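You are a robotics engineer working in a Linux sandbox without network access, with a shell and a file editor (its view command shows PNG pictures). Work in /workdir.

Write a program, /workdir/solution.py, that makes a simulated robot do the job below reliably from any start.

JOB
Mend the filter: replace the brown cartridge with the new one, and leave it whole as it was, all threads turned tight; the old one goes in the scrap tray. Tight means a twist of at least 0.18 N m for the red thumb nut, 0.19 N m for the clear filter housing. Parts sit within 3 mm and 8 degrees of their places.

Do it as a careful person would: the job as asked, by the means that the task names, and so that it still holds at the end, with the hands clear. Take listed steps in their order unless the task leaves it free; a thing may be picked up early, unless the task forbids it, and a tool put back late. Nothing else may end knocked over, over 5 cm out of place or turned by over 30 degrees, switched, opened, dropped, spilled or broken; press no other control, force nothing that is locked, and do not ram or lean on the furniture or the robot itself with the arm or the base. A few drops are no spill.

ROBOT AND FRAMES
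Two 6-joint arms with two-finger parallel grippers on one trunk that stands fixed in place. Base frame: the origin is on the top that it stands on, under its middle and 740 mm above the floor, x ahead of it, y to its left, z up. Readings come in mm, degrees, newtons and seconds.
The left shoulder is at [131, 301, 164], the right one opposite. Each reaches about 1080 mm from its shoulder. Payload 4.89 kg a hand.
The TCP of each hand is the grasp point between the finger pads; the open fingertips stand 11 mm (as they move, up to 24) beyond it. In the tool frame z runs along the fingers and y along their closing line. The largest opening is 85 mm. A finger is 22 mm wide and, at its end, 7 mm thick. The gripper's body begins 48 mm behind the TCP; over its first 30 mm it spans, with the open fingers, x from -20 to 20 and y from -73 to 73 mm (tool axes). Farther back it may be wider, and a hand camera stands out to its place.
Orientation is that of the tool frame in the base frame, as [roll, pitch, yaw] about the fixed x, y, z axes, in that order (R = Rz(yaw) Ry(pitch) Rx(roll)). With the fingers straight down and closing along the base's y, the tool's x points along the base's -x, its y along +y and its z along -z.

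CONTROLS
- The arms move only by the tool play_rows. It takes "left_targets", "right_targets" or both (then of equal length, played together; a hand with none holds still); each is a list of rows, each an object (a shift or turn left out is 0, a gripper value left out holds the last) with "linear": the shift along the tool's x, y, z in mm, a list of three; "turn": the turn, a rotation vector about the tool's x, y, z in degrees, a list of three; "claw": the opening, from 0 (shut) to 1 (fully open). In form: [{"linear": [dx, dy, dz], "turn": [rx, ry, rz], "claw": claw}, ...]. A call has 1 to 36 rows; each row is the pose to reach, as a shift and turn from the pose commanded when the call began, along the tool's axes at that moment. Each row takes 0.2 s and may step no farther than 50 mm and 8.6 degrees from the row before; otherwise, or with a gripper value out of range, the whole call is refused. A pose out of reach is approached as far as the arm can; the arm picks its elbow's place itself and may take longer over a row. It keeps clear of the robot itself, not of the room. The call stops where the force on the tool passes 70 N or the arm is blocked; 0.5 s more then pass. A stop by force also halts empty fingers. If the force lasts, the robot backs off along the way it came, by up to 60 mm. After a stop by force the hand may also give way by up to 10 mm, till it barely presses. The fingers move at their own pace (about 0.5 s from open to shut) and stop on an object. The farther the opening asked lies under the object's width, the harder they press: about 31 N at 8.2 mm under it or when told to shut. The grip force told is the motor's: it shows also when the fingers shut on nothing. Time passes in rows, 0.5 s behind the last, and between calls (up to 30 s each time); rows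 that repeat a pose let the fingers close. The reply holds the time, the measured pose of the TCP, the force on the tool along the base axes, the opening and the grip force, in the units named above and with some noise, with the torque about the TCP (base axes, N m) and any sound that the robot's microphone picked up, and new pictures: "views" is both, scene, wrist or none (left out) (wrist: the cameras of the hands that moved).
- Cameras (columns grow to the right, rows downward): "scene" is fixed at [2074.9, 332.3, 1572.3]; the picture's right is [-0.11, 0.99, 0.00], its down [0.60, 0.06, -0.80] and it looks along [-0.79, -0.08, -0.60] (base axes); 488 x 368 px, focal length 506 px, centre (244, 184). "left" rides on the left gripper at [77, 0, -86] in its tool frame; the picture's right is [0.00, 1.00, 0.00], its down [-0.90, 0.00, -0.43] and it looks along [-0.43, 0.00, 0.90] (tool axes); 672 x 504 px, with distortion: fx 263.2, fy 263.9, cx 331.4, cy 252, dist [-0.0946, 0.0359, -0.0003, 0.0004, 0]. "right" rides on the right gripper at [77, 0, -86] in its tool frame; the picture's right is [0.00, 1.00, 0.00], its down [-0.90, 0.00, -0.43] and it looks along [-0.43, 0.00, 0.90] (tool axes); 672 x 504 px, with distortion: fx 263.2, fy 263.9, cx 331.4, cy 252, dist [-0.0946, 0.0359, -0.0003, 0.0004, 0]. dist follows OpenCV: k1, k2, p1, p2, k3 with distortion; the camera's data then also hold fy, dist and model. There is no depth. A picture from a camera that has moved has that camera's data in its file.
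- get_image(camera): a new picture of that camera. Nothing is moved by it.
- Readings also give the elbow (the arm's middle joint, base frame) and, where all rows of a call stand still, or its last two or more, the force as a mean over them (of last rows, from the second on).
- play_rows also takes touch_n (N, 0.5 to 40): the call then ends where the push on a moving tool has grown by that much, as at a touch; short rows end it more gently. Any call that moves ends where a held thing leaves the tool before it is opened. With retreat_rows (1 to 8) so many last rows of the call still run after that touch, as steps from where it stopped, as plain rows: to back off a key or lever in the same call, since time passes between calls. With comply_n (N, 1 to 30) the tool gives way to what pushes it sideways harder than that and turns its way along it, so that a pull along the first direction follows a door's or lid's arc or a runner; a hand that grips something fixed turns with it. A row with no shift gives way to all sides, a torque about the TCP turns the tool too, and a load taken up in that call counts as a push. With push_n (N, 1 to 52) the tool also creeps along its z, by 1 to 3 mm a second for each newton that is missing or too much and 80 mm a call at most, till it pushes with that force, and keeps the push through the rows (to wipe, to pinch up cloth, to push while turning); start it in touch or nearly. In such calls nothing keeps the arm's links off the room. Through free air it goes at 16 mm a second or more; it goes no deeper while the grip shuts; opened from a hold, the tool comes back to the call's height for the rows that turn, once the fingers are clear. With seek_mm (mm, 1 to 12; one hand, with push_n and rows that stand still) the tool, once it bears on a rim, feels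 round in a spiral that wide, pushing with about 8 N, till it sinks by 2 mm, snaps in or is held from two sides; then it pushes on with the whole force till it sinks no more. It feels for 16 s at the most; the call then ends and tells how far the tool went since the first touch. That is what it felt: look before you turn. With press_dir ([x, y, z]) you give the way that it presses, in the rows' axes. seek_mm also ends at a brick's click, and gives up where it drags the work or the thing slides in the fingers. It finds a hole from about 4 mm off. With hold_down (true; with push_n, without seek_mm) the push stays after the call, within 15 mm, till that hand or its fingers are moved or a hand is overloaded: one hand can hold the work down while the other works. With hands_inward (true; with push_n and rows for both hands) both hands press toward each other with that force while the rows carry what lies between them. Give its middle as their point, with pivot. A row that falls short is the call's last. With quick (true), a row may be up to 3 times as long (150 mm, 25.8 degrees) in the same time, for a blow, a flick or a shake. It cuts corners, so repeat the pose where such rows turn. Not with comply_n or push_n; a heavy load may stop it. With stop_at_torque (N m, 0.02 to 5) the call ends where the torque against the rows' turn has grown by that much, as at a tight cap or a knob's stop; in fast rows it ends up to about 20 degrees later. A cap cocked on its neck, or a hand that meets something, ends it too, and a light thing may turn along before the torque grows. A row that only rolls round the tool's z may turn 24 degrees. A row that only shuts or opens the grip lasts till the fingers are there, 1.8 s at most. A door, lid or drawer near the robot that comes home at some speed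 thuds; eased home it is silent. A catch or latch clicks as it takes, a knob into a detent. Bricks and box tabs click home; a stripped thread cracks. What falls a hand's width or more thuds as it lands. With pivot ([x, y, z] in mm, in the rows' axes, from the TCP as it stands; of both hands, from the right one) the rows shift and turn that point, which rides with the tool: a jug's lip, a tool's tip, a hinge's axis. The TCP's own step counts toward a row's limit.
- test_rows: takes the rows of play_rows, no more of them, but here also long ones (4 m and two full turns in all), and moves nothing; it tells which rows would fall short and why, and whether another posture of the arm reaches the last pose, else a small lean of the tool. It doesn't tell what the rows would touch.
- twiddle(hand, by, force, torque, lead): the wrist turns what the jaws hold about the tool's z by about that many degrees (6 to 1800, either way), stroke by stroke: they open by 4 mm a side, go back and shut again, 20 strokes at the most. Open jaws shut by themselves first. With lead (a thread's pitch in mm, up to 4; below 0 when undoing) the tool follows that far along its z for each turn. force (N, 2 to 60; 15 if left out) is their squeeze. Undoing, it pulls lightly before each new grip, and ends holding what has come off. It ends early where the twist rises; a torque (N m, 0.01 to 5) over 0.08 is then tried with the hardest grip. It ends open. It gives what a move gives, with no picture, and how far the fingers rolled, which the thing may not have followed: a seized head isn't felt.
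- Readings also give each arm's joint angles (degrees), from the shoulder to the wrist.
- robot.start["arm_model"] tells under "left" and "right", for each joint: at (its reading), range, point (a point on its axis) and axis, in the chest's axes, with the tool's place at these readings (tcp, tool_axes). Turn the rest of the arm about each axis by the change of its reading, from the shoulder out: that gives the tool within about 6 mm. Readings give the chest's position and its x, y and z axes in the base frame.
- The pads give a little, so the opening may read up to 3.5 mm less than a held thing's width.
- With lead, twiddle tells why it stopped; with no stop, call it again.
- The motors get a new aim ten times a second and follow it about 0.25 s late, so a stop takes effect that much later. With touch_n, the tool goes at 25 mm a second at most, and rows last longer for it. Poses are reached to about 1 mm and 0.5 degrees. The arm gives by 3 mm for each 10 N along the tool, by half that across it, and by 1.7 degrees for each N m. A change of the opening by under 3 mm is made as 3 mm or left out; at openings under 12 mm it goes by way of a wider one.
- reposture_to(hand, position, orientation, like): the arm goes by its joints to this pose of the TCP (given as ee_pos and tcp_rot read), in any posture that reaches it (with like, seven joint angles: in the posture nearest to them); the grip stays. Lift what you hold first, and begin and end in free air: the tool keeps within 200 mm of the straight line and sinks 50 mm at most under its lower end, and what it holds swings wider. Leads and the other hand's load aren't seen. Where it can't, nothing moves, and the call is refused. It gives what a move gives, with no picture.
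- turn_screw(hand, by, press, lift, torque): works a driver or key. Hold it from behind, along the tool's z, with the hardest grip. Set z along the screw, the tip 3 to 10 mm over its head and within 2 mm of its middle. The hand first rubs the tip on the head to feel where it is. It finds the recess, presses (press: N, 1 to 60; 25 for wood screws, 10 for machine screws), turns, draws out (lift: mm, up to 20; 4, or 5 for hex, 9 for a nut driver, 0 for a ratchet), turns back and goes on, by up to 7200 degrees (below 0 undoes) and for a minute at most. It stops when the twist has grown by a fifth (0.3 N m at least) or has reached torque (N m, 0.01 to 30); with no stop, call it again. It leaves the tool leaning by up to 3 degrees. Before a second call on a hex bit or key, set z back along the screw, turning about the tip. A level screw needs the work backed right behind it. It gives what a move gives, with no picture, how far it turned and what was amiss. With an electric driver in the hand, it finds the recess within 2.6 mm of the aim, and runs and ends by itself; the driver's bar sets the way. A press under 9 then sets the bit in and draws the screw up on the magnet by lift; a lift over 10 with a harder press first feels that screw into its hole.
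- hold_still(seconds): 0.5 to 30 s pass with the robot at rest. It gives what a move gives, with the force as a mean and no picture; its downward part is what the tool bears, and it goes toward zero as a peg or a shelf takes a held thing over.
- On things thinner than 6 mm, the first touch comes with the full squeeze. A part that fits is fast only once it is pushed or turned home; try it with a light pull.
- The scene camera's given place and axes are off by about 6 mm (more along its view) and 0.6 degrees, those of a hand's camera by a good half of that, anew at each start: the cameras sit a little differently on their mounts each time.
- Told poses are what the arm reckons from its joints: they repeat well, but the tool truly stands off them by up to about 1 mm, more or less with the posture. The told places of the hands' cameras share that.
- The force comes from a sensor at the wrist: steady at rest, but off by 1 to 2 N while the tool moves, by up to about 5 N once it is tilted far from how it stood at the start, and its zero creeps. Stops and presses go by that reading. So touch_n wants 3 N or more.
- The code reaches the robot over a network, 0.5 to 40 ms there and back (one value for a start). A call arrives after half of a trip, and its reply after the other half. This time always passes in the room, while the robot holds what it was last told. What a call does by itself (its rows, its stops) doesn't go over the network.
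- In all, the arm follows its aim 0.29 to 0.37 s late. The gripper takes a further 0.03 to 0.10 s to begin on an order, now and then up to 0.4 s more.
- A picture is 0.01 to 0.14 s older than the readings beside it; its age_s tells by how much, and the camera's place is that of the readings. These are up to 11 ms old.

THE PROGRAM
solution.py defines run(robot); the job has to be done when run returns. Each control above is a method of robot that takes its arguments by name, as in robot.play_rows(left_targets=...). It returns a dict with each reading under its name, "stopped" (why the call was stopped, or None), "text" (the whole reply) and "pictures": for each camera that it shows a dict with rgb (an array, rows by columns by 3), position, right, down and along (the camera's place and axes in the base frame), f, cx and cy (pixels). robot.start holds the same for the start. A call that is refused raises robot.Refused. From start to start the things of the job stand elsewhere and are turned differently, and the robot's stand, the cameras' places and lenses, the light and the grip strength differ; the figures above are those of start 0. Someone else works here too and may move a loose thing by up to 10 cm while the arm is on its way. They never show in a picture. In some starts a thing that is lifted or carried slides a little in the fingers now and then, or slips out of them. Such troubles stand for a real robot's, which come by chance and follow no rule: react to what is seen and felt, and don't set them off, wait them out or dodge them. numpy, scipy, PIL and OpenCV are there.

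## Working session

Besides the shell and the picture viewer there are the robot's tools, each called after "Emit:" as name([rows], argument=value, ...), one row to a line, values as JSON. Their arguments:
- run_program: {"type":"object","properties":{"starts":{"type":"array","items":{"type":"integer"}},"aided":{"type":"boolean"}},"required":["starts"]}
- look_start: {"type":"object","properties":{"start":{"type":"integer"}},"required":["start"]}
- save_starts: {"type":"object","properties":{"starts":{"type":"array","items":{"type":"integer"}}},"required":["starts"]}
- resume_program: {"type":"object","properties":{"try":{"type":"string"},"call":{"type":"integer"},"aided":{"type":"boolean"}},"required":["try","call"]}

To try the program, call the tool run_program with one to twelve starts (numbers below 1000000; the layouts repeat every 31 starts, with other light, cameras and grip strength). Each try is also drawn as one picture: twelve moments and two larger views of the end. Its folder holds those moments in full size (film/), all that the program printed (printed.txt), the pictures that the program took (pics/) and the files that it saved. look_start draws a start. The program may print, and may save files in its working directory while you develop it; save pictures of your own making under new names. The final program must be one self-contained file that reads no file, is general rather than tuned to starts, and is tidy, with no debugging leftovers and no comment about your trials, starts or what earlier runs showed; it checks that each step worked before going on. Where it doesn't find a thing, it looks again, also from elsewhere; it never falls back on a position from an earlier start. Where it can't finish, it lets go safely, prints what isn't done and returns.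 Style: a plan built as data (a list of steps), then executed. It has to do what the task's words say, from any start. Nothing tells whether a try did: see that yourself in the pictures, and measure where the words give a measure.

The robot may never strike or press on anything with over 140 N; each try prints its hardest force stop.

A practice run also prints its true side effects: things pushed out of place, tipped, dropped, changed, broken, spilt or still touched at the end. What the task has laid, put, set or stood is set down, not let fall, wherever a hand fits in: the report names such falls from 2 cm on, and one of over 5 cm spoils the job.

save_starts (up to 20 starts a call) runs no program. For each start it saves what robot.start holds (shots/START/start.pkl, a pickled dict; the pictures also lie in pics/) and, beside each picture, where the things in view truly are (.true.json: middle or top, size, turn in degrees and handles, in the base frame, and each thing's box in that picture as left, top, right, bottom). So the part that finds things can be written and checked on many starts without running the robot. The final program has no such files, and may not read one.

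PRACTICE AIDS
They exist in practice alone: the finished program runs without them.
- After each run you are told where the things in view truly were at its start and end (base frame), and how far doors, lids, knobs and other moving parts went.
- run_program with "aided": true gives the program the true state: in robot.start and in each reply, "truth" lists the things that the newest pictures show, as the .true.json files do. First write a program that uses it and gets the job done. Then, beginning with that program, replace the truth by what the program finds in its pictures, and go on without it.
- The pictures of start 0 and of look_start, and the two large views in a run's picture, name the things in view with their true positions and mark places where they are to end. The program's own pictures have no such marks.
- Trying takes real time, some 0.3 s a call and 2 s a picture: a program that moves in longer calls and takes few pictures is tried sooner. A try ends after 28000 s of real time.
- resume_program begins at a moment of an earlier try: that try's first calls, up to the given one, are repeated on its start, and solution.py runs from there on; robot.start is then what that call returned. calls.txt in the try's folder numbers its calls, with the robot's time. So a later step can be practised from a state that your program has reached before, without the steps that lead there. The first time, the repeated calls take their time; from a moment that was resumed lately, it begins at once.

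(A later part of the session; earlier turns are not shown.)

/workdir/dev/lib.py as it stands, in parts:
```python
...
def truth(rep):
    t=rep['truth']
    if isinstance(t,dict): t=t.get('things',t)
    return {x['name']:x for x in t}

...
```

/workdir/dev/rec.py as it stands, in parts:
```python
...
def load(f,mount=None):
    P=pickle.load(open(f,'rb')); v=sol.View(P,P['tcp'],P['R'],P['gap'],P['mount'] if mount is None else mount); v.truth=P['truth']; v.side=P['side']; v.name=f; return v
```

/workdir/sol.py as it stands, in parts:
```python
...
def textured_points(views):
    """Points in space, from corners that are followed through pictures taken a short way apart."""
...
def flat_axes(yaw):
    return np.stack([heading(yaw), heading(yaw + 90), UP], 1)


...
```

```bash
cd /workdir; cat src/0_head.py src/a_geom.py src/b1_view.py src/c_room.py src/d_arm.py
```

```text
"""Mend the water filter: take it apart, swap the cartridge, and screw it together again."""
import math
from dataclasses import dataclass

import cv2
import numpy as np
from scipy.optimize import least_squares
from scipy.spatial.transform import Rotation


class Trouble(Exception):
    """A step did not work out."""


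OPEN = 85.0                  # the widest opening of the fingers, mm
# --------------------------------------------------------------------------- geometry

UP = np.array([0.0, 0.0, 1.0])


def unit(v):
    v = np.asarray(v, float)
    return v / np.maximum(np.linalg.norm(v, axis=-1, keepdims=True), 1e-9)


def heading(deg):
    return np.array([math.cos(math.radians(deg)), math.sin(math.radians(deg)), 0.0])


def wrap(deg):
    return (deg + 180.0) % 360.0 - 180.0


def at(xy, z):
    return np.array([xy[0], xy[1], z], float)


def apart(a, b):
    return math.hypot(a[0] - b[0], a[1] - b[1])


def tool_axes(yaw, tilt):
    """Tool frame(s): the camera's side faces `yaw`, the fingers lean by `tilt` toward it."""
    yaw, tilt = np.broadcast_arrays(np.radians(yaw), np.radians(tilt))
    c, s, ct, st = np.cos(yaw), np.sin(yaw), np.cos(tilt), np.sin(tilt)
    return np.stack([np.stack([c * ct, s * ct, st], -1), np.stack([s, -c, 0 * c], -1),
                     np.stack([c * st, s * st, -ct], -1)], -1)


def pose(point, yaw, tilt=0.0, held=(0.0, 0.0, 0.0)):
    """The pose [x, y, z, yaw, tilt] that brings the tool's point `held` to `point`."""
    return np.r_[np.asarray(point, float) - tool_axes(yaw, tilt) @ np.asarray(held, float), yaw, tilt]


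def raised(p, dz):
    return p + [0.0, 0.0, dz, 0.0, 0.0]


def between(a, b, mm, deg):
    """Poses from a to b, both included, in steps of at most `mm` and `deg`."""
    d = b - a
    n = max(1, math.ceil(np.linalg.norm(d[:3]) / mm), math.ceil(math.hypot(d[3], d[4]) / deg))
    return a + np.linspace(0, 1, n + 1)[:, None] * d


def fingertip(gap):
    """How far the fingertips stand beyond the TCP at this opening."""
    return math.sqrt(57.15 ** 2 - (gap / 2 - 4.6) ** 2) - 32.8
# --------------------------------------------------------------------------- pictures

class View:
    """A picture with its camera. `mount` is the camera's shift (mm) and turn (rad) from its told place."""

    def __init__(self, picture, tcp=None, axes=None, gap=None, mount=np.zeros(6)):
        self.rgb, self.tcp, self.tool, self.gap = picture["rgb"], tcp, axes, gap
        self.told = np.array(picture["position"]), np.stack([picture[k] for k in ("right", "down", "along")], 1)
        self.lens = np.array([[picture["f"], 0, picture["cx"]], [0, picture.get("fy", picture["f"]), picture["cy"]],
                              [0, 0, 1.0]])
        self.dist = np.array(picture.get("dist", np.zeros(5)), float)
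        self.colour = cv2.GaussianBlur(self.rgb.astype(np.float32), (0, 0), 0.7)
        self.remount(mount)

    def remount(self, mount):
        self.eye = self.told[0] + self.told[1] @ mount[:3]
        self.axes = self.told[1] @ Rotation.from_rotvec(mount[3:]).as_matrix()

    def pixels(self, points):
        c = (np.asarray(points, float) - self.eye) @ self.axes
        depth = np.maximum(c[..., 2], 1e-3)
        x, y = np.clip(c[..., 0] / depth, -9, 9), np.clip(c[..., 1] / depth, -9, 9)
        k1, k2, p1, p2, k3 = self.dist
        r = x * x + y * y
        x, y = x * k + 2 * p1 * x * y + p2 * (r + 2 * x * x), y * k + p1 * (r + 2 * y * y) + 2 * p2 * x * y
        return np.stack([self.lens[0, 0] * x + self.lens[0, 2], self.lens[1, 1] * y + self.lens[1, 2]], -1)

    def rays(self, pixels):
        flat = cv2.undistortPointsIter(np.asarray(pixels, float).reshape(-1, 1, 2), self.lens, self.dist, None, None,
                                       (cv2.TERM_CRITERIA_COUNT, 20, 0)).reshape(-1, 2)
        return unit(np.c_[flat, np.ones(len(flat))] @ self.axes.T)

    def on_level(self, pixels, z):
        rays = self.rays(pixels)
        return self.eye + rays * ((z - self.eye[2]) / np.minimum(rays[:, 2:], -1e-3))

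    def sample(self, pixels, image=None):
        shape = pixels.shape[:-1]
        uv = pixels.reshape(-1, shape[-1], 2).astype(np.float32)
        out = cv2.remap(self.colour if image is None else image, uv[..., 0], uv[..., 1], cv2.INTER_LINEAR,
                        borderMode=cv2.BORDER_REPLICATE)
        return out.reshape(shape + out.shape[2:])

    def shows(self, points, margin=1.5):
        """Which points lie in the picture and are not hidden by the hand's own fingers and body."""
        uv = self.pixels(points)
        height, width = self.rgb.shape[:2]
        seen = (uv[..., 0] > 4) & (uv[..., 0] < width - 5) & (uv[..., 1] > 4) & (uv[..., 1] < height - 5)
        if self.tcp is None:
            return seen
        eye, ends = (self.eye - self.tcp) @ self.tool, (points - self.tcp) @ self.tool
        tip, y = fingertip(self.gap), self.gap / 2
        way = ends - eye
        way = np.where(np.abs(way) < 1e-6, 1e-6, way)
        boxes = [([-20, -75, -80], [20, 75, -46])]
        for s in (-1, 1):
            for half, y0, y1, z0, z1 in ((11, y, y + 8, tip - 38, tip), (11, y + 6, y + 14, tip - 38, tip - 5),
                                         (20, y - 5, y + 36, -50, tip - 36), (20, 8, 78, -80, tip - 52)):
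                boxes.append(([-half, min(s * y0, s * y1), z0], [half, max(s * y0, s * y1), z1]))
        for low, high in boxes:
            a, b = (np.array(low) - margin - eye) / way, (np.array(high) + margin - eye) / way
            enter, leave = np.minimum(a, b).max(-1), np.maximum(a, b).min(-1)
            seen &= (enter > leave) | (enter > 1.2)
        return seen


def textured_points(views):
    """Points in space, from corners that are followed through pictures taken a short way apart."""
    greys = [cv2.cvtColor(v.rgb, cv2.COLOR_RGB2GRAY) for v in views]
    corners = cv2.goodFeaturesToTrack(greys[0], 2500, 0.004, 3)
    if corners is None:
        return np.zeros((0, 3))
    tracks, good = [corners[:, 0]], True
    for view, grey in zip(views[1:], greys[1:]):
        best, least = np.zeros_like(tracks[0]), np.full(len(corners), np.inf)
        for level in (0, 130, 240):
            guess = view.pixels(views[0].on_level(tracks[0], level)).astype(np.float32)[:, None]
            found, ok, error = cv2.calcOpticalFlowPyrLK(greys[0], grey, corners, guess, winSize=(11, 11), maxLevel=2,
                                                        flags=cv2.OPTFLOW_USE_INITIAL_FLOW)
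            error = np.where(ok[:, 0] > 0, error[:, 0], np.inf)
            best[error < least], least = found[error < least, 0], np.minimum(error, least)
        tracks.append(best)
        good &= least < 25
    across = [np.eye(3) - r[:, :, None] * r[:, None] for r in (v.rays(t) for v, t in zip(views, tracks))]
    points = np.linalg.solve(sum(across) + 1e-9 * np.eye(3), sum(a @ v.eye for a, v in zip(across, views))[..., None])[..., 0]
    for view, track in zip(views, tracks):
        good &= (np.linalg.norm(view.pixels(points) - track, axis=1) < 0.6) & view.shows(points, 5)
    return points[good]
# --------------------------------------------------------------------------- room to move

def post(xy, radius, z0, z1):
    """Solids are functions that give the distance from points to their surface."""
    def distance(p):
        a = np.hypot(p[..., 0] - xy[0], p[..., 1] - xy[1]) - radius
        b = np.abs(p[..., 2] - (z0 + z1) / 2) - (z1 - z0) / 2
        return np.hypot(np.maximum(a, 0), np.maximum(b, 0)) + np.minimum(np.maximum(a, b), 0)
    return distance


def block(middle, axes, half):
    def distance(p):
        q = np.abs((p - middle) @ axes) - half
        return np.linalg.norm(np.maximum(q, 0), axis=-1) + np.minimum(q.max(-1), 0)
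    return distance


def bar(a, b, radius):
    a, d = np.asarray(a, float), np.asarray(b, float) - a

    def distance(p):
        t = np.clip(((p - a) * d).sum(-1) / (d * d).sum(-1), 0, 1)
        return np.linalg.norm(p - a - t[..., None] * d, axis=-1) - radius
    return distance


def flat_axes(yaw):
    return np.stack([heading(yaw), heading(yaw + 90), UP], 1)


TRUNK = [post((0, 0), 50, 0, 100), block(np.array([-10.0, 0, 98]), np.eye(3), np.array([93, 30, 15])),
         bar((0, 0, 112), (-170, 0, 900), 22)]


def hand_balls(gap):
    """The hand as balls [x, y, z, radius] in the tool's frame."""
    tip, y = fingertip(gap), gap / 2
    balls = [(0, 0, -110, 40), (0, 0, -150, 40), (0, 0, -195, 42), (80, 0, -93, 22), (55, 0, -108, 14),
             (-42, 0, -90, 22), (-42, 0, -108, 20), (0, 0, -68, 22)]
    for s in (-1, 1):
        balls += [(x, s * (y + 6), tip - z, 7) for x in (-5, 5) for z in (7, 19, 31)]
        balls += [(0, s * (y + 15), tip - 49, 18), (0, s * (y / 2 + 35), (tip - 49 - 72) / 2, 19),
                  (0, s * 55, -72, 19), (0, s * 24, -68, 22)]
    return np.array(balls, float)


class Linkage:
    """One arm's joints, worked out for many poses at once."""

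    def __init__(self, start, side):
        model = start["arm_model"][side]
        point = np.array(model["point"]) + start["chest position"]
        self.base, self.sense = point[0], 1.0 if side == "right" else -1.0
        self.range = np.array(model["range"])
        across, radial = unit(point[1] - point[0]), np.array(model["axis"][5])
        tcp, finger = np.array(model["tcp"]) + start["chest position"], np.array(model["tool_axes"])[:, 2]
        in_plane = lambda v: np.linalg.norm(v - across * (v @ across))
        self.shoulder, self.offset = (point[1] - point[0]) @ across, (point[5] - point[0]) @ across
        self.wrist_width = (point[5] - point[4]) @ across
        self.upper, self.fore = in_plane(point[3] - point[1]), in_plane(point[4] - point[3])
        self.wrist, self.tool = abs((tcp - point[5]) @ radial), (tcp - point[5]) @ finger

    def solve(self, poses):
        """For each pose: whether it is in reach, the last joint's angle, and the links as (from, to, radius)."""
        axes = tool_axes(poses[:, 3], poses[:, 4])
        x, z = axes[:, :, 0], axes[:, :, 2]
        wrist = poses[:, :3] - self.tool * z
        d = wrist - self.base
        out = np.sqrt(np.maximum(d[:, 0] ** 2 + d[:, 1] ** 2 - self.offset ** 2, 1.0))
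        swing = np.arctan2(d[:, 1], d[:, 0]) - self.sense * np.arctan2(self.offset, out)
        u = np.stack([np.cos(swing), np.sin(swing), 0 * swing], 1)
        n = self.sense * np.cross(UP, u)
        link = -self.sense * unit(np.cross(n, z))
        knee = wrist - self.wrist * link
        r, h = ((knee - self.base) * u).sum(1), knee[:, 2] - self.base[2]
        span = np.hypot(r, h)
        cosine = lambda a, b, c: np.arccos(np.clip((a * a + b * b - c * c) / (2 * a * b), -1, 1))
        bend = 180 - np.degrees(cosine(self.upper, self.fore, span))
        rise = np.arctan2(h, r) + cosine(self.upper, span, self.fore)
        roll = self.sense * np.degrees(np.arctan2((np.cross(-link, x) * z).sum(1), -(link * x).sum(1)))
        ok = ((bend > 25) & (bend < self.range[3, 1] - 8) & (out > 150) & (np.abs((n * z).sum(1)) < 0.85)
              & (np.abs(roll) < self.range[6, 1] - 8) & (np.abs(wrap(np.degrees(swing))) < self.range[0, 1] - 10))
        base = np.broadcast_to(self.base, u.shape)
        elbow = base + self.upper * (np.cos(rise)[:, None] * u + np.sin(rise)[:, None] * UP)
        fore = self.offset - self.wrist_width
        links = [(base * [1, 1, 0], base, 68), (base, base + (self.shoulder + 8) * n, 64),
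                 (base + self.shoulder * n, elbow + self.shoulder * n, 48),
                 (elbow + (self.shoulder + 8) * n, elbow + fore * n, 64),
                 (elbow + fore * n, knee - self.wrist_width * n, 42),
                 (knee - (self.wrist_width + 12) * n, knee, 46), (knee - 12 * link, wrist, 46),
                 (wrist - 12 * z, wrist + 45 * z, 46)]
        return ok, roll, links

    def solids(self, p):
        """The arm and its hand at one pose."""
        links = self.solve(p[None])[2]
        axes = tool_axes(p[3], p[4])
        hand = [bar(p[:3], p[:3] - 200 * axes[:, 2], 45),
                bar(p[:3] + axes @ [0, -35, -40], p[:3] + axes @ [0, 35, -40], 48),
                bar(p[:3] + axes @ [-40, 0, -95], p[:3] + axes @ [80, 0, -95], 28)]
        return [bar(a[0], b[0], r) for a, b, r in links] + hand

    def room(self, poses, solids, balls):
        """The least distance, for each pose, from the arm and the given balls to the solids and the arm itself."""
        ok, _, links = self.solve(poses)
        hand = poses[:, None, :3] + balls[:, :3] @ tool_axes(poses[:, 3], poses[:, 4]).transpose(0, 2, 1)
        points, radii = [hand], [balls[:, 3]]
        for (a, b, radius), count in zip(links[1:], (3, 12, 3, 12, 4, 3, 2)):
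            points.append(a[:, None] + np.linspace(0, 1, count)[:, None] * (b - a)[:, None])
            radii.append(np.full(count, radius))
        points, radii = np.concatenate(points, 1)[:, :], np.concatenate(radii)
        least = np.full(len(poses), 999.0)
        for solid in solids:
            least = np.minimum(least, (solid(points) - radii).min(1))
        for a, b, radius in links[:5]:
            least = np.minimum(least, (bar(a[:, None], b[:, None], radius)(hand) - balls[:, 3]).min(1))
        return np.where(ok, least, -999.0)
# --------------------------------------------------------------------------- one arm

class Arm:
    """Moves one hand and keeps its readings, and the pose that it was last told."""

    def __init__(self, robot, side):
        self.robot, self.side = robot, side
        self.linkage = Linkage(robot.start, side)
        self.mount = np.zeros(6)
        self.read(robot.start)
        self.told = np.r_[self.tcp, 180.0, 0.0]
        self.resync()

    def read(self, reply):
        get = lambda name: reply[f"{self.side}_{name}"]
        self.tcp = np.array(get("ee_pos"), float)
        self.axes = Rotation.from_euler("xyz", get("tcp_rot"), degrees=True).as_matrix()
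        self.force = np.array(reply.get(f"{self.side}_mean force", get("wrist_force")), float)
        self.twist = get("ft_torque")[2]
        self.gap, self.squeeze = get("finger_gap"), get("grasp_force")
        self.stopped = reply["stopped"]

    def resync(self):
        """Take the measured pose for the one last told."""
        yaw = math.degrees(math.atan2(self.axes[0, 1], -self.axes[1, 1]))
        tilt = math.degrees(math.atan2(self.axes[2, 0], -self.axes[2, 2]))
        self.told = np.r_[self.tcp, self.told[3] + wrap(yaw - self.told[3]), tilt]
        self.told_axes = self.axes

    def off(self, p):
        """How far the hand is from a pose, in mm and in degrees."""
        turn = Rotation.from_matrix(self.axes.T @ tool_axes(p[3], p[4])).magnitude()
        return np.linalg.norm(self.tcp - p[:3]), math.degrees(turn)

    def play(self, poses, gap=None, **options):
        """Go through the poses, one a row; tell whether the last one was reached."""
        while len(poses):
            count = max(1, int(np.cumprod(np.abs(poses[:36, 3] - self.told[3]) < 170).sum()))
            part, poses = poses[:count], poses[count:]
            turns = Rotation.from_matrix(self.told_axes.T @ tool_axes(part[:, 3], part[:, 4])).as_rotvec(degrees=True)
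            rows = [{"linear": ((p[:3] - self.told[:3]) @ self.told_axes).tolist(), "turn": turn.tolist()}
                    for p, turn in zip(part, turns)]
            if gap is not None:
                rows[0]["claw"] = min(1.0, gap / OPEN)
            self.read(self.robot.play_rows(**{f"{self.side}_targets": rows}, **options))
            mm, deg = self.off(part[-1])
            if self.stopped or mm > 6 or deg > 4:
                self.told = min([self.told, *part], key=lambda p: sum(self.off(p)))
                self.resync()
                return False
            self.told, self.told_axes = part[-1].copy(), tool_axes(part[-1, 3], part[-1, 4])
        return True

    def line(self, goal, mm=40.0, deg=7.5, gap=None, **options):
        """A straight move that starts and ends gently."""
        shares = np.linspace(0, 1, len(between(self.told, goal, mm, deg)))
        if len(shares) > 2:
            shares = np.r_[0, shares[1] / 3, shares[1:-1], 1 - shares[1] / 3, 1]
        return self.play(self.told + shares[1:, None] * (goal - self.told), gap, **options)

    def settle(self, goal, mm=0.35, deg=0.25):
        """In free air, trim the pose till the readings show the goal."""
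        for _ in range(3):
            self.play(np.array([goal, goal]))
            miss = self.off(goal)
            if miss[0] < mm and miss[1] < deg:
                return
            self.resync()

    def fingers(self, gap):
        self.play(np.array([self.told, self.told]), gap)

    def rest(self):
        self.read(self.robot.hold_still(seconds=0.5))

    def look(self):
        picture = self.robot.get_image(camera=self.side)["pictures"][self.side]
        return View(picture, self.tcp, self.axes, self.gap, self.mount)
```

```bash
cd /workdir; cat solution.py dev/rec.py dev/build.py dev/vw.py dev/sum.py; python3 dev/sum.py
```

```text
import sys; sys.path[:0]=['/workdir','/workdir/dev']
from sol import *
import rec; rec.install()
def run(robot):
    A={s:Arm(robot,s) for s in ('left','right')}
    T={}
    for s,a in A.items():
        out=unit((a.tcp-a.linkage.base)*[1,1,0]); W=at(a.linkage.base+500*out,700)
        yaw=180+math.degrees(math.atan2(W[1],W[0]+400))
        for tilt in (0,50):
            R=tool_axes(yaw,tilt)
            for sh in ((0,0,0),(0,60*a.linkage.sense*-1,0),(54,0,26)):
                g=pose(W+R@sh,yaw,tilt,(0,0,-242)); ok=a.line(g); a.play(g[None]); v=a.look()
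                if not ok or max(a.off(g))>1: print('short',s,tilt,sh,a.off(g))
                for t in v.truth: T[t['name']]=t
    for t in robot.start['truth']: T[t['name']]=t
    F=np.array(T['clear filter housing']['centre'][:2])
    s=max(A,key=lambda s:-abs(apart(F,A[s].linkage.base)-500)); a=A[s]; b=A['left' if s=='right' else 'right']
    b.line(pose(at(b.linkage.base+420*heading(-b.linkage.sense*10),590),180))
    a.line(pose(at(F+[150,0],420),180,20),gap=66)
    d=a.linkage.base[:2]-F; y0=180+wrap(math.degrees(math.atan2(d[1],d[0]))-180)
    rec.TAG[0]='c'; log=[]
    for dy,tilt,z in ((0,25,380),(0,0,300),(-90,0,230),(90,0,230),(0,0,230),(100,30,230)):
        g=pose(at(F,z),y0+dy,tilt); ok=a.line(g); e0=a.off(g); a.play(np.array([g,g])); e1=a.off(g); a.settle(g); e2=a.off(g); v=a.look()
        log.append((ok,*np.round([*e0,*e1,*e2],2)))
        for t in v.truth: T[t['name']]=t
    import pickle; pickle.dump((T,log,{k:v for k,v in robot.start.items() if k!='pictures'}),open('truth.pkl','wb'))
"""dev: record every picture with tool pose and truth"""
import pickle, sol, numpy as np
N=[0]; TAG=['']
def install():
    def look(self):
        rep=self.robot.get_image(camera=self.side); P=rep['pictures'][self.side]
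        N[0]+=1
        pickle.dump(dict(P,tcp=self.tcp,R=self.axes,gap=self.gap,side=self.side,mount=self.mount,told=self.told,truth=rep.get('truth')),open('v%03d%s.pkl'%(N[0],TAG[0]),'wb'))
        v=sol.View(P,self.tcp,self.axes,self.gap,self.mount); v.n=N[0]; v.truth=rep.get('truth'); return v
    sol.Arm.look=look
def load(f,mount=None):
    P=pickle.load(open(f,'rb')); v=sol.View(P,P['tcp'],P['R'],P['gap'],P['mount'] if mount is None else mount); v.truth=P['truth']; v.side=P['side']; v.name=f; return v
import glob
src='\n'.join(open(f).read().rstrip('\n')+'\n\n' for f in sorted(glob.glob('/workdir/src/*.py'))).rstrip('\n')+'\n'
open('/workdir/sol.py','w').write(src)
import sys, pickle, cv2, numpy as np
# usage: vw.py out cols scale [x0,y0,x1,y1] files...
out,cols,sc=sys.argv[1],int(sys.argv[2]),float(sys.argv[3]); fs=sys.argv[4:]; crop=None
if ',' in fs[0]: crop=[int(x) for x in fs[0].split(',')]; fs=fs[1:]
ims=[]
for f in fs:
    im=cv2.cvtColor(pickle.load(open(f,'rb'))['rgb'],cv2.COLOR_RGB2BGR) if f.endswith('pkl') else cv2.imread(f)
    if crop: im=im[crop[1]:crop[3],crop[0]:crop[2]]
    im=cv2.resize(im,None,fx=sc,fy=sc,interpolation=cv2.INTER_CUBIC if sc>1 else cv2.INTER_AREA)
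    if ims and im.shape!=ims[0].shape: im=cv2.resize(im,ims[0].shape[1::-1])
    cv2.putText(im,f.split('/')[-1][:-4],(3,14),0,0.5,(0,255,255),1)
    ims.append(im)
while len(ims)%cols: ims.append(np.zeros_like(ims[0]))
cv2.imwrite(out,np.vstack([np.hstack(ims[i:i+cols]) for i in range(0,len(ims),cols)]))
import pickle, json, numpy as np, cv2
for s in range(31):
    d=pickle.load(open(f'shots/{s}/start.pkl','rb'))
    T={}
    for c in ('scene','left','right'):
        for th in json.load(open(f'shots/{s}/pics/000_{c}.true.json'))['things']: T[th['name']]=th
    def g(n):
        if n not in T: return None
        t=T[n]; p=t.get('centre',t.get('top'))
        return (int(p[0]),int(p[1]),int(t['yaw']))
    oth=[n for n in T if n not in ('new cartridge','black carbon block','teal pressure disc','clear filter housing','brown cartridge','filter scrap','scrap tray','leaflet','blue spacer ring','red thumb nut')]
    print(s,'F',g('clear filter housing'),'N',g('new cartridge'),'T',g('filter scrap'),'Lf',g('leaflet'),'z',[int(T[n]['centre'][2]) if n in T else None for n in ('brown cartridge','blue spacer ring','black carbon block','teal pressure disc','red thumb nut')],oth,[int(x) for x in d['left_ee_pos']],[int(x) for x in d['right_ee_pos']])
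0 F (191, 92, 45) N (192, -47, 134) T (338, 280, 9) Lf None z [58, None, 108, 132, None] [] [478, 513, 377] [474, -20, 390]
1 F (85, -85, 45) N (29, -255, -132) T (344, 70, 81) Lf None z [58, 83, 108, 132, 145] [] [474, -26, 424] [391, -521, 369]
2 F (156, -14, 45) N (20, -170, -133) T (322, 137, 57) Lf None z [58, 83, 108, 132, None] [] [518, 214, 405] [439, -179, 423]
3 F (226, -14, 45) N (323, -72, 74) T (490, 179, 68) Lf None z [58, None, 108, 132, None] [] [501, 252, 398] [514, -282, 398]
4 F (230, 0, -90) N (176, 291, 60) T None Lf (478, 237, -85) z [58, 83, 108, 132, 145] [] [487, 277, 340] [443, -171, 432]
5 F (50, -120, 45) N (92, -209, 22) T (235, 127, 70) Lf None z [58, None, 108, 132, None] [] [560, -24, 334] [390, -401, 433]
6 F (180, 50, -90) N (260, 219, -27) T (178, -180, -122) Lf (487, 346, -77) z [58, 83, 108, 132, None] [] [460, 319, 434] [454, -134, 437]
7 F (120, -120, 45) N (193, -243, 78) T (385, 103, 80) Lf None z [58, 83, 108, 132, None] [] [381, -75, 430] [401, -525, 398]
8 F (230, 100, -90) N (315, 107, -12) T None Lf (523, 174, -111) z [58, 83, 108, 132, None] [] [607, 440, 354] [452, -143, 433]
9 F (226, 57, 45) N (212, -94, -22) T (409, 239, 22) Lf None z [58, 83, 108, 132, None] [] [448, 337, 433] [653, -282, 271]
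10 F (120, -120, 45) N (96, -32, 111) T (255, 63, 70) Lf None z [58, 83, 108, 132, None] [] [468, -74, 435] [439, -436, 429]
11 F (130, 100, -90) N (0, 187, 136) T (30, -229, -60) Lf (468, 235, -97) z [58, 83, 108, 132, None] [] [370, 476, 422] [653, -281, 272]
12 F (50, -120, 45) N (53, -286, -124) T (166, 89, 34) Lf None z [58, 83, 108, 132, None] [] [473, -35, 402] [392, -478, 413]
13 F (191, 21, 45) N (322, -12, 29) T (398, 210, 65) Lf None z [58, 83, 108, 132, 145] [] [472, 302, 412] [455, -133, 419]
14 F (191, 21, 45) N (214, 158, 81) T (381, 220, 76) Lf None z [58, 83, 108, 132, None] [] [527, 422, 364] [513, -282, 364]
15 F (130, 100, -90) N (110, 271, 10) T (163, -107, -62) Lf (353, 319, -70) z [None, None, 108, None, None] [] [528, 578, 335] [513, -281, 335]
16 F (85, -85, 45) N (164, -149, 84) T (270, 196, 30) Lf None z [58, 83, 108, 132, None] [] [560, 23, 367] [546, -497, 402]
17 F (230, 100, -90) N (112, 218, 130) T None Lf (447, 390, -97) z [58, 83, 108, 132, 145] [] [456, 459, 421] [472, -44, 408]
18 F (120, 0, 90) N (295, -192, -100) T (183, 258, 89) Lf None z [58, 83, 108, 132, 145] [] [512, 230, 427] [653, -282, 272]
19 F (420, 50, 90) N (628, -15, -81) T (449, 281, 110) Lf (201, -102, 80) z [58, 83, 108, 132, 145] [] [473, 369, 413] [470, -60, 435]
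20 F (50, -120, 45) N (19, -266, 160) T (125, 147, 66) Lf None z [58, 83, 108, 132, None] [] [470, -68, 394] [504, -587, 368]
21 F (191, 92, 45) N (194, -121, -112) T (479, 288, 9) Lf None z [58, 83, 108, 132, None] [] [516, 454, 409] [474, -21, 396]
22 F (230, 100, -90) N (191, 275, -173) T None Lf (514, 436, -74) z [58, 83, 108, 132, None] [] [507, 431, 422] [472, -52, 392]
23 F (120, -120, 45) N (-2, -222, -58) T (307, 195, 20) Lf None z [58, 83, 108, 132, None] [] [472, -42, 427] [393, -507, 352]
24 F (262, -21, 135) N (337, -162, 104) T (12, 206, 112) Lf (171, -245, 134) z [58, 83, 108, 132, 145] [] [518, 213, 384] [424, -213, 385]
25 F (130, 100, -90) N (243, 42, -49) T (179, -115, -98) Lf (390, 349, -85) z [58, 83, 108, 132, None] [] [533, 417, 386] [473, -40, 430]
26 F (191, 92, 45) N (300, -77, -74) T (310, 352, 67) Lf None z [58, 83, 108, 132, None] [] [432, 570, 422] [653, -281, 271]
27 F (230, 0, -90) N (117, 177, -103) T None Lf (474, 315, -102) z [58, 83, 108, 132, 145] [] [511, 231, 340] [501, -251, 338]
28 F (262, -21, 135) N (397, -49, -25) T (171, 217, 123) Lf (276, -372, 127) z [58, 83, 108, 132, None] [] [579, 219, 366] [530, -183, 379]
29 F (230, 0, -90) N (87, 173, -140) T (138, -197, -88) Lf (463, 327, -82) z [None, None, None, None, None] [] [537, 158, 380] [529, -304, 399]
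30 F (230, 100, -90) N (227, 291, -70) T (116, -161, -80) Lf (509, 270, -103) z [58, 83, 108, 132, None] [] [432, 358, 433] [474, 13, 420]
```

```bash
cd /workdir; ls runs/015_start62 runs/015_start81; python3 dev/vw.py dev/z.png 3 0.75 runs/015_start62/v00[1-9]*.pkl runs/015_start62/v01[0-2]*.pkl
```

```text
runs/015_start62:
calls.txt
film
film.png
pics
printed.txt
solution.py
truth.pkl
v001.pkl
v002.pkl
v003.pkl
v004.pkl
v005.pkl
v006.pkl
v007.pkl
v008.pkl
v009.pkl
v010.pkl
v011.pkl
v012.pkl
v013c.pkl
v014c.pkl
v015c.pkl
v016c.pkl
v017c.pkl
v018c.pkl

runs/015_start81:
calls.txt
film
film.png
pics
printed.txt
solution.py
truth.pkl
v001.pkl
v002.pkl
v003.pkl
v004.pkl
v005.pkl
v006.pkl
v007.pkl
v008.pkl
v009.pkl
v010.pkl
v011.pkl
v012.pkl
v013c.pkl
v014c.pkl
v015c.pkl
v016c.pkl
v017c.pkl
v018c.pkl
```

View /workdir/dev/z.png

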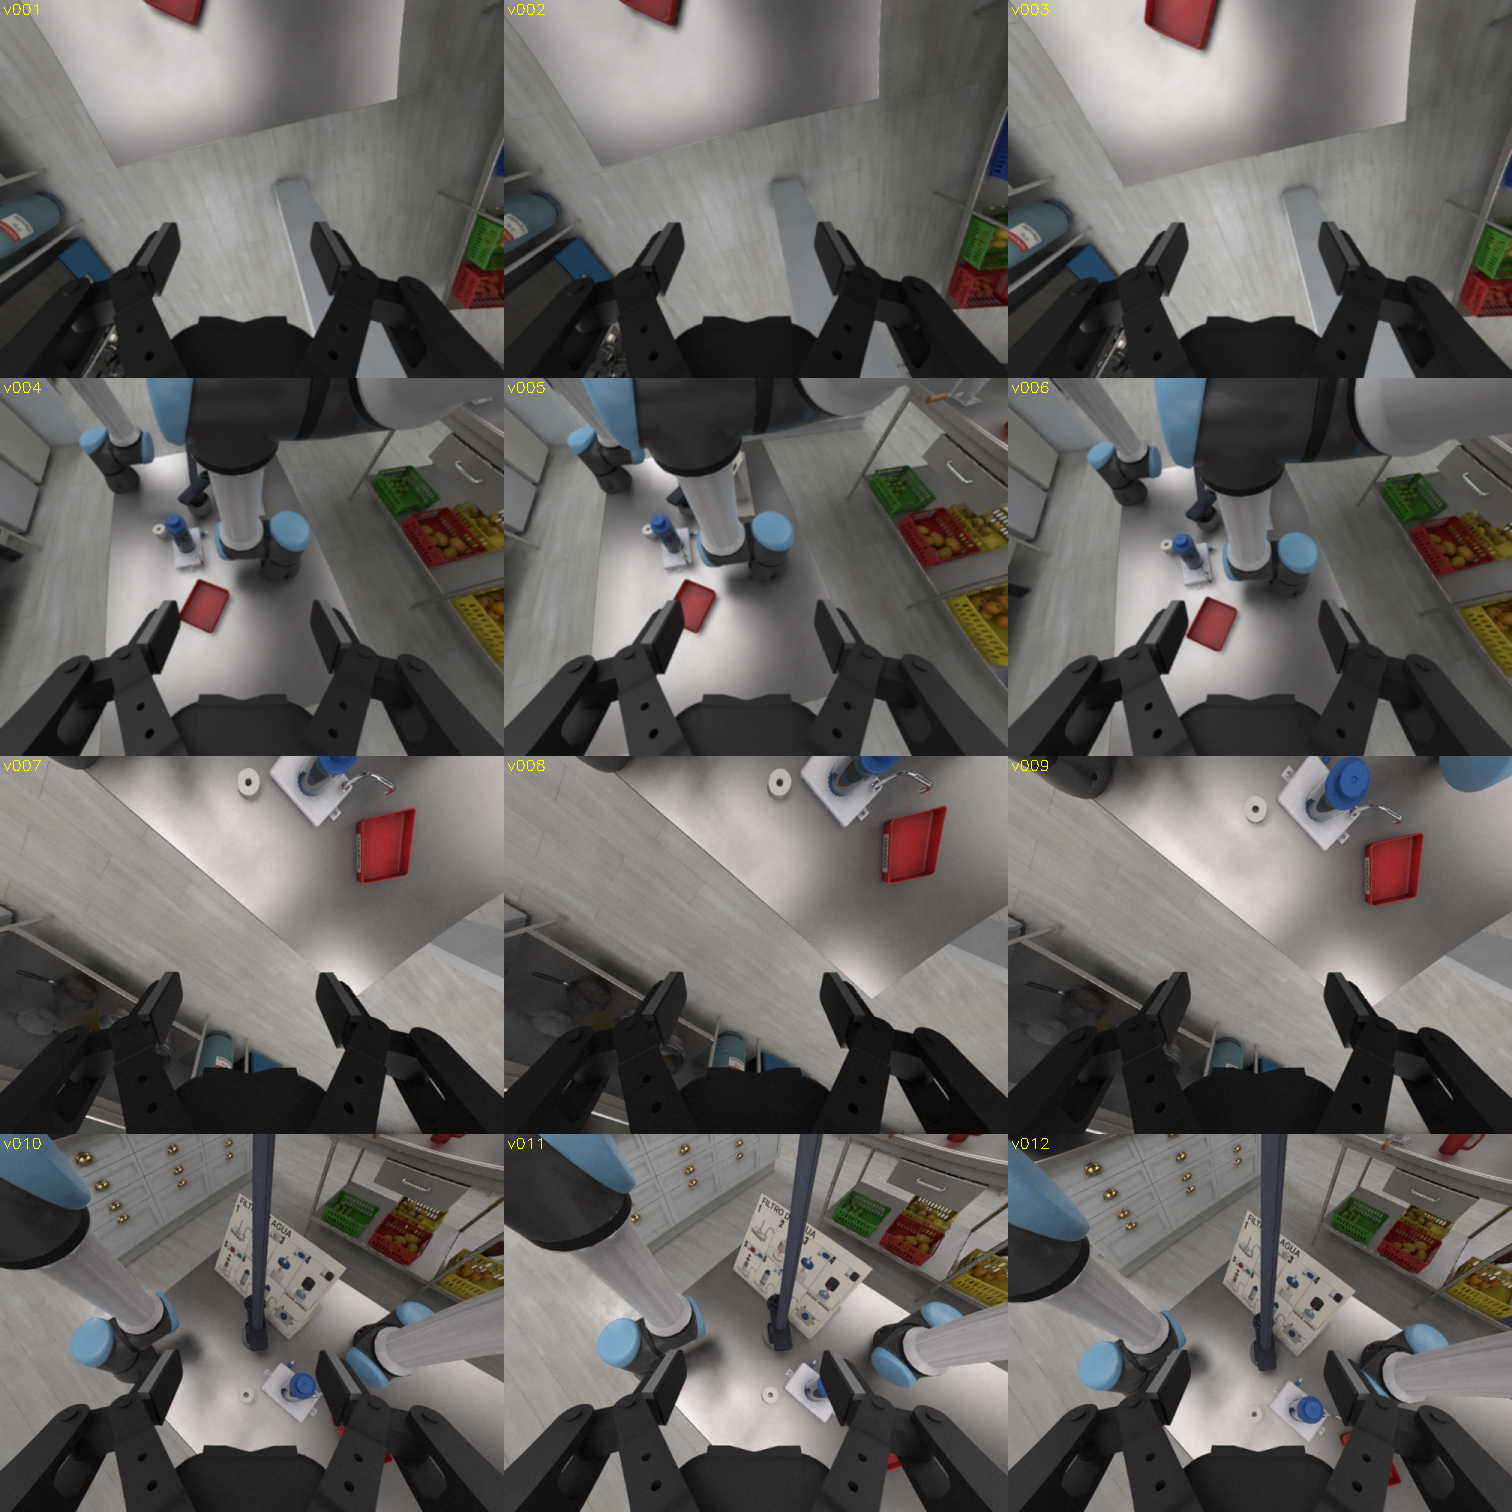

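```bash
cd /workdir; cat > /tmp/t1.py <<'E'
import sys; sys.path[:0]=['/workdir','/workdir/dev']
import pickle, glob, numpy as np
for d in sorted(glob.glob('runs/015_*')):
    try: T,log,st=pickle.load(open(d+'/truth.pkl','rb'))
    except: continue
    print(d); 
    for l in log: print('   ',[float(x) for x in l])
    if d.endswith('70'): break
print(T['leaflet']); print(T['filter scrap']); print(T['clear filter housing'])
E
python3 /tmp/t1.py; cat runs/015_start63/calls.txt | tail -8 | cut -c1-300; cat runs/015_start81/printed.txt | head; head -c 1500 runs/015_start81/calls.txt
```

```text
runs/015_start62
    [1.0, 0.37, 0.14, 0.37, 0.14, 0.3, 0.14]
    [1.0, 0.58, 0.3, 0.62, 0.2, 0.81, 0.3]
    [1.0, 0.22, 0.4, 0.32, 0.31, 0.7, 0.21]
    [1.0, 0.3, 0.35, 0.3, 0.35, 1.08, 0.19]
    [1.0, 0.37, 0.26, 0.37, 0.17, 1.09, 0.17]
    [1.0, 0.42, 0.61, 0.5, 0.61, 0.99, 0.34]
runs/015_start66
    [1.0, 0.45, 0.22, 0.42, 0.25, 0.44, 0.44]
    [1.0, 0.57, 0.29, 0.54, 0.29, 1.18, 0.63]
    [1.0, 0.77, 0.4, 0.75, 0.4, 0.59, 0.36]
    [1.0, 0.88, 0.18, 0.88, 0.08, 0.54, 0.08]
    [1.0, 0.41, 0.16, 0.41, 0.16, 0.42, 0.16]
    [1.0, 0.42, 0.43, 0.51, 0.47, 0.61, 0.42]
runs/015_start70
    [1.0, 0.55, 0.23, 0.62, 0.23, 0.55, 0.51]
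    [1.0, 0.57, 0.14, 0.65, 0.1, 0.96, 0.1]
    [1.0, 1.0, 0.19, 1.0, 0.19, 0.33, 0.31]
    [1.0, 0.81, 0.36, 0.81, 0.33, 0.95, 0.17]
    [1.0, 0.24, 0.23, 0.24, 0.23, 0.24, 0.23]
    [1.0, 0.98, 0.34, 0.92, 0.1, 0.55, 0.1]
{'name': 'leaflet', 'centre': [523.0, 174.0, 133.0], 'size': [420.0, 193.0, 265.0], 'yaw': -111.0, 'tilt': 0, 'foot_top_z': [0.0, 265.0]}
{'name': 'filter scrap', 'top': [130.0, -233.0, 4.0], 'size': [144.0, 114.0], 'yaw': -89.0}
{'name': 'clear filter housing', 'centre': [230.0, 100.0, 107.0], 'size': [66.0, 64.0, 161.0], 'yaw': -90.0, 'tilt': 0, 'foot_top_z': [26.0, 187.0]}
32 29.6 s play_rows
33 29.6 s get_image
34 31.4 s play_rows
35 32.2 s play_rows
36 32.2 s get_image
37 35.0 s play_rows
38 37.2 s play_rows
39 39.9 s play_rows
1 1.9 s play_rows
2 2.7 s play_rows
3 2.8 s get_image
4 4.2 s play_rows
5 5.0 s play_rows
6 5.1 s get_image
7 6.8 s play_rows
8 7.5 s play_rows
9 7.6 s get_image
10 10.0 s play_rows
11 10.8 s play_rows
12 10.9 s get_image
13 12.3 s play_rows
14 13.1 s play_rows
15 13.2 s get_image
16 14.8 s play_rows
17 15.6 s play_rows
18 15.6 s get_image
19 17.3 s play_rows
20 18.1 s play_rows
21 18.1 s get_image
22 19.6 s play_rows
23 20.4 s play_rows
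24 20.4 s get_image
25 22.0 s play_rows
26 22.8 s play_rows
27 22.9 s get_image
28 25.3 s play_rows
29 26.1 s play_rows
30 26.2 s get_image
31 27.6 s play_rows
32 28.4 s play_rows
33 28.4 s get_image
34 30.1 s play_rows
35 30.9 s play_rows
36 30.9 s get_image
37 34.3 s play_rows
38 37.3 s play_rows
39 39.7 s play_rows
40 40.8 s play_rows
41 41.8 s play_rows
42 42.8 s play_rows
43 43.8 s play_rows
44 43.8 s get_image
45 45.6 s play_rows
46 46.7 s play_rows
47 47.7 s play_rows
48 48.7 s play_rows
49 49.7 s play_rows
50 49.7 s get_image
51 53.2 s play_rows
52 54.2 s play_rows
53 55.2 s play_rows
54 56.2 s play_rows
55 57.2 s play_rows
56 57.3 s get_image
57 62.7 s play_rows
58 64.0 s play_rows
59 65.0 s play_rows
60 66.0 s play_rows
61 67.0 s play_rows
62 68.0 s play_rows
63 68.0 s get_image
64 71.7 s play_rows
65 72.7 s play_rows
66 73.7 s play_rows
67 74.7 s play_rows
68 75.7 s play_rows
69 75.8 s get_image
70 79.6 s play_rows
71 80.6 s play_rows
72 81.6 s play_rows
73 82.7 s play_rows
74 83.7 s play_rows
75 83.7 s get_image
```

```bash
cd /workdir; cat > /tmp/t2.py <<'E'
import sys; sys.path[:0]=['/workdir','/workdir/dev']
import pickle, glob, numpy as np, cv2, rec
from sol import *
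import matplotlib; matplotlib.use('Agg'); import matplotlib.pyplot as plt
E
python3 /tmp/t2.py; cat > /tmp/t3.py <<'E'
import sys; sys.path[:0]=['/workdir','/workdir/dev']
import pickle, glob, numpy as np, cv2, rec
for s in (81,86,90,62,77,88):
    print(s)
    for f in sorted(glob.glob(f'runs/015_start{s}/v*.pkl')):
        P=pickle.load(open(f,'rb'))
        L=[t for t in P['truth'] if t['name']=='leaflet']
        if L: print('  ',f[-9:],np.round(L[0]['centre']),L[0]['yaw'])
E
python3 /tmp/t3.py
```

```text
81
   /v001.pkl [ 201. -102.  133.] 80.0
   /v002.pkl [ 201. -102.  133.] 80.0
   /v003.pkl [ 201. -102.  133.] 80.0
   /v004.pkl [ 201. -102.  133.] 80.0
   /v005.pkl [ 201. -102.  133.] 80.0
   /v006.pkl [ 201. -102.  133.] 80.0
   /v009.pkl [ 201. -102.  133.] 80.0
   v013c.pkl [ 240. -123.  133.] 91.0
   v014c.pkl [ 240. -123.  133.] 91.0
   v015c.pkl [ 240. -123.  133.] 91.0
   v016c.pkl [ 240. -123.  133.] 91.0
   v017c.pkl [ 240. -123.  133.] 91.0
   v018c.pkl [ 240. -123.  133.] 91.0
86
   /v001.pkl [ 171. -245.  133.] 134.0
   /v002.pkl [ 171. -245.  133.] 134.0
   /v003.pkl [ 171. -245.  133.] 134.0
   /v004.pkl [ 171. -245.  133.] 134.0
   /v005.pkl [ 171. -245.  133.] 134.0
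   /v006.pkl [ 171. -245.  133.] 134.0
   /v009.pkl [ 171. -245.  133.] 134.0
   v013c.pkl [ 220. -232.  136.] 132.0
   v014c.pkl [ 220. -232.  136.] 132.0
   v015c.pkl [ 220. -232.  136.] 132.0
   v016c.pkl [ 220. -232.  136.] 132.0
   v017c.pkl [ 220. -232.  136.] 132.0
   v018c.pkl [ 220. -232.  136.] 132.0
90
   /v001.pkl [ 276. -372.  133.] 127.0
   /v002.pkl [ 276. -372.  133.] 127.0
   /v003.pkl [ 276. -372.  133.] 127.0
   /v004.pkl [ 276. -372.  133.] 127.0
   /v005.pkl [ 276. -372.  133.] 127.0
   /v006.pkl [ 276. -372.  133.] 127.0
   /v008.pkl [ 276. -372.  133.] 127.0
   /v009.pkl [ 276. -372.  133.] 127.0
   v014c.pkl [ 303. -360.  133.] 120.0
   v015c.pkl [ 303. -360.  133.] 120.0
   v016c.pkl [ 303. -360.  133.] 120.0
   v017c.pkl [ 303. -360.  133.] 120.0
   v018c.pkl [ 303. -360.  133.] 120.0
62
   v015c.pkl [-208.   59.  133.] 39.0
   v016c.pkl [-208.   59.  133.] 39.0
   v017c.pkl [-208.   59.  133.] 39.0
   v018c.pkl [-208.   59.  133.] 39.0
77
   /v003.pkl [354. 319. 133.] -70.0
88
   v014c.pkl [-204.  106.  133.] 38.0
   v015c.pkl [-204.  106.  133.] 38.0
   v016c.pkl [-204.  106.  133.] 38.0
   v017c.pkl [-204.  106.  133.] 38.0
   v018c.pkl [-204.  106.  133.] 38.0Traceback (most recent call last):
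  File "/tmp/t2.py", line 4, in <module>
    import matplotlib; matplotlib.use('Agg'); import matplotlib.pyplot as plt
    ^^^^^^^^^^^^^^^^^
ModuleNotFoundError: No module named 'matplotlib'
```

```bash
cd /workdir; python3 dev/vw.py dev/z.png 3 0.75 runs/015_start81/v00[14]*.pkl runs/015_start81/v010*.pkl runs/015_start86/v00[14]*.pkl runs/015_start86/v010*.pkl runs/015_start90/v00[14]*.pkl runs/015_start90/v010*.pkl shots/19/pics/000_scene.png shots/24/pics/000_scene.png shots/28/pics/000_scene.png
```

```text
(no output)
```

View /workdir/dev/z.png

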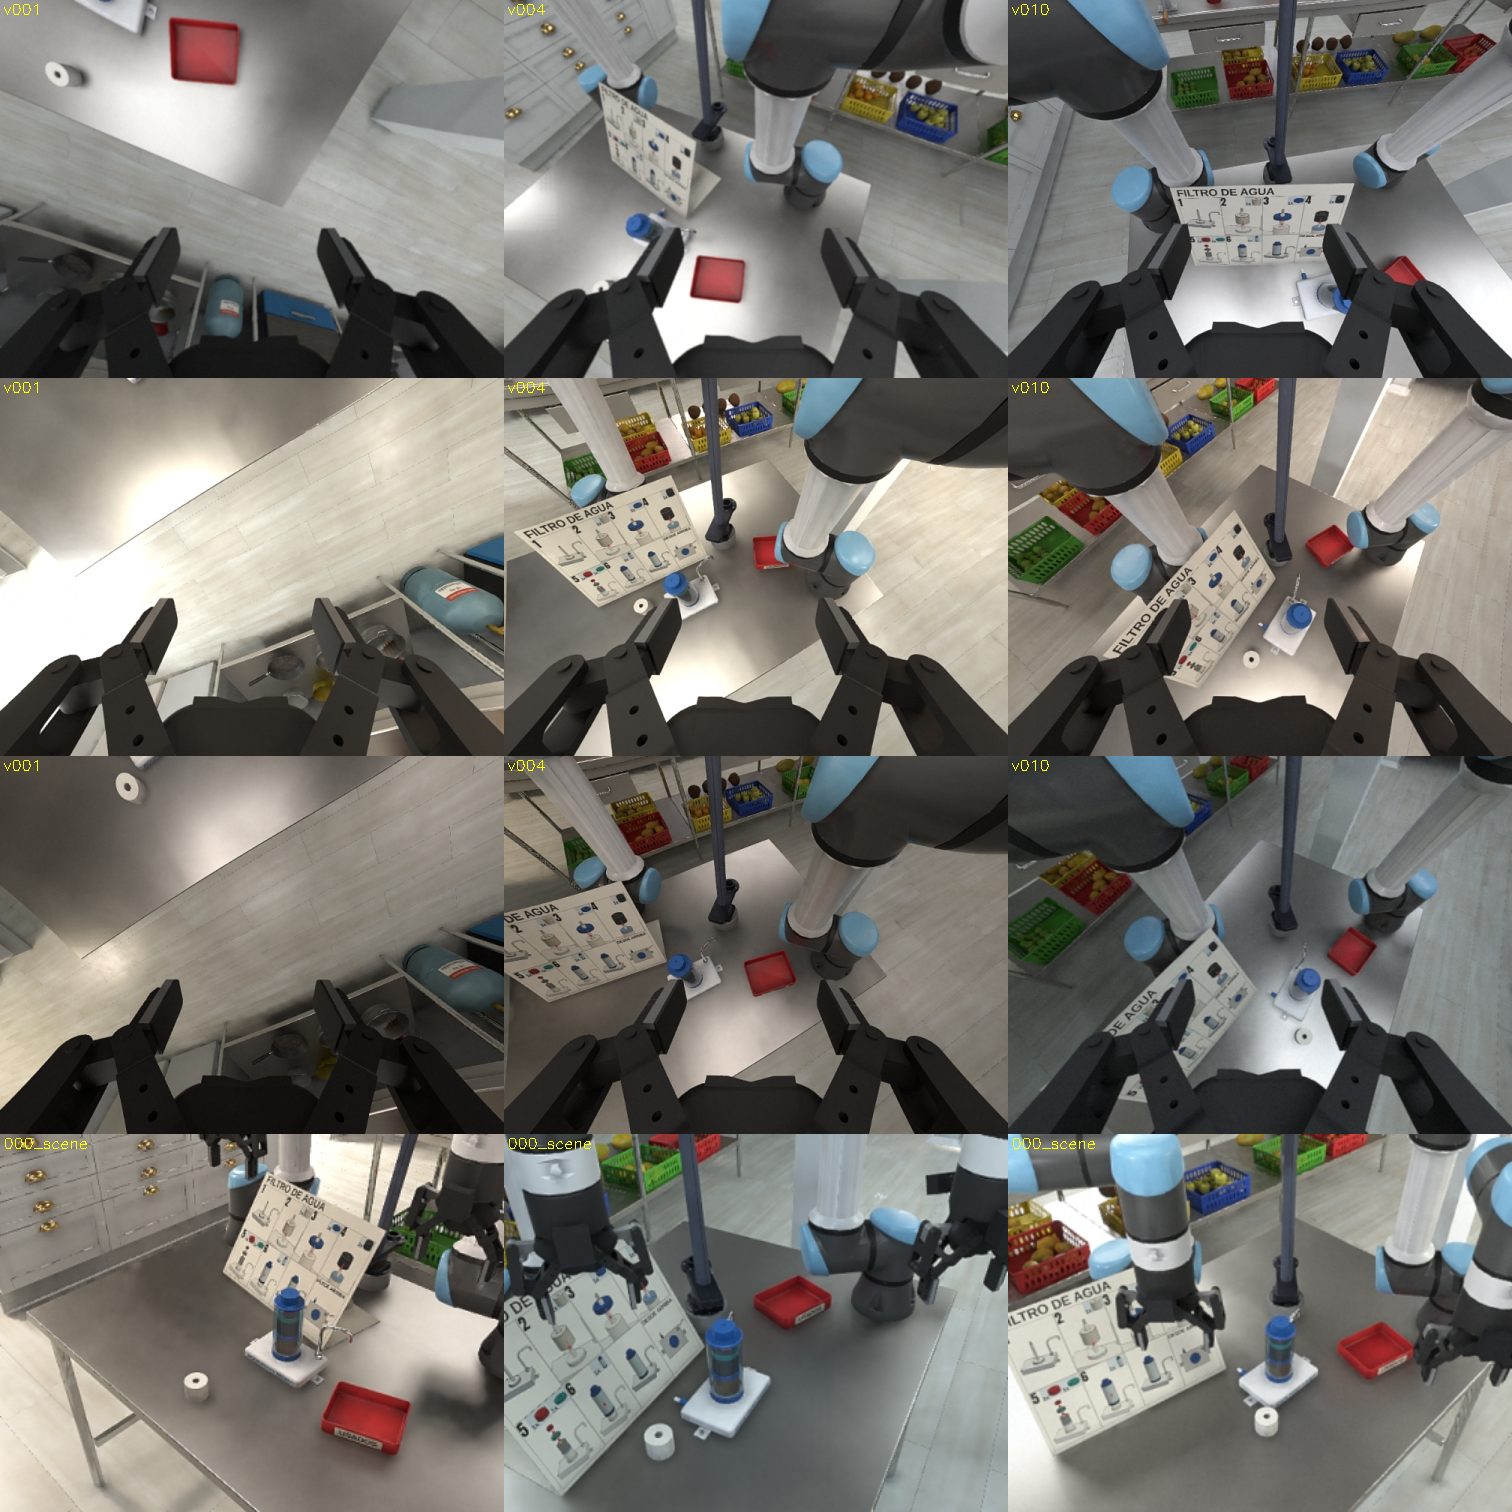

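```bash
cd /workdir; cat > /tmp/t2.py <<'E'
import sys; sys.path[:0]=['/workdir','/workdir/dev']
import pickle, glob, numpy as np, cv2, rec, time
from sol import *
ims=[]
for d in sorted(glob.glob('runs/015_*')):
    V=[rec.load(f) for f in sorted(glob.glob(d+'/v*.pkl'))]
    T={}
    for v in V[::-1]:
        for t in v.truth: T[t['name']]=t
    im=np.full((480,480,3),255,np.uint8)
    px=lambda p:(int(240-p[1]*0.3),int(260-p[0]*0.3))
    t0=time.time(); n=[]
    for k,c in zip(range(4),((255,0,0),(200,150,0),(0,0,255),(0,140,255))):
        P=textured_points(V[3*k:3*k+3]); P=P[(P[:,2]>30)&(P[:,2]<280)]; n.append(len(P))
        for p in P: cv2.circle(im,px(p),1,c,-1)
    print(d,n,time.time()-t0)
    if 'leaflet' in T:
        L=T['leaflet']; A=flat_axes(L['yaw']); c=np.array(L['centre'])
        cv2.polylines(im,[np.array([px(c+A@[a*210,b*96,0]) for a,b in((1,1),(1,-1),(-1,-1),(-1,1))])],True,(0,160,0))
    for b in ((60,420),(60,-420),(0,0)): cv2.circle(im,px(b),20,(0,0,0))
    cv2.putText(im,d[-2:],(3,14),0,0.5,(0,0,0),1)
    ims.append(im)
cv2.imwrite('dev/z.png',np.vstack([np.hstack(ims[i:i+4]) for i in range(0,12,4)]))
E
python3 /tmp/t2.py
```

```text
Traceback (most recent call last):
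  File "/tmp/t2.py", line 14, in <module>
    P=textured_points(V[3*k:3*k+3]); P=P[(P[:,2]>30)&(P[:,2]<280)]; n.append(len(P))
  File "/workdir/sol.py", line 151, in textured_points
    found, ok, error = cv2.calcOpticalFlowPyrLK(greys[0], grey, corners, guess, winSize=(11, 11), maxLevel=2,
                       ~~~~~~~~~~~~~~~~~~~~~~~~^^^^^^^^^^^^^^^^^^^^^^^^^^^^^^^^^^^^^^^^^^^^^^^^^^^^^^^^^^^^^^
cv2.error: OpenCV(4.12.0) :-1: error: (-5:Bad argument) in function 'calcOpticalFlowPyrLK'
> Overload resolution failed:
>  - Layout of the output array nextPts is incompatible with cv::Mat
>  - Expected Ptr<cv::UMat> for argument 'nextPts'
```

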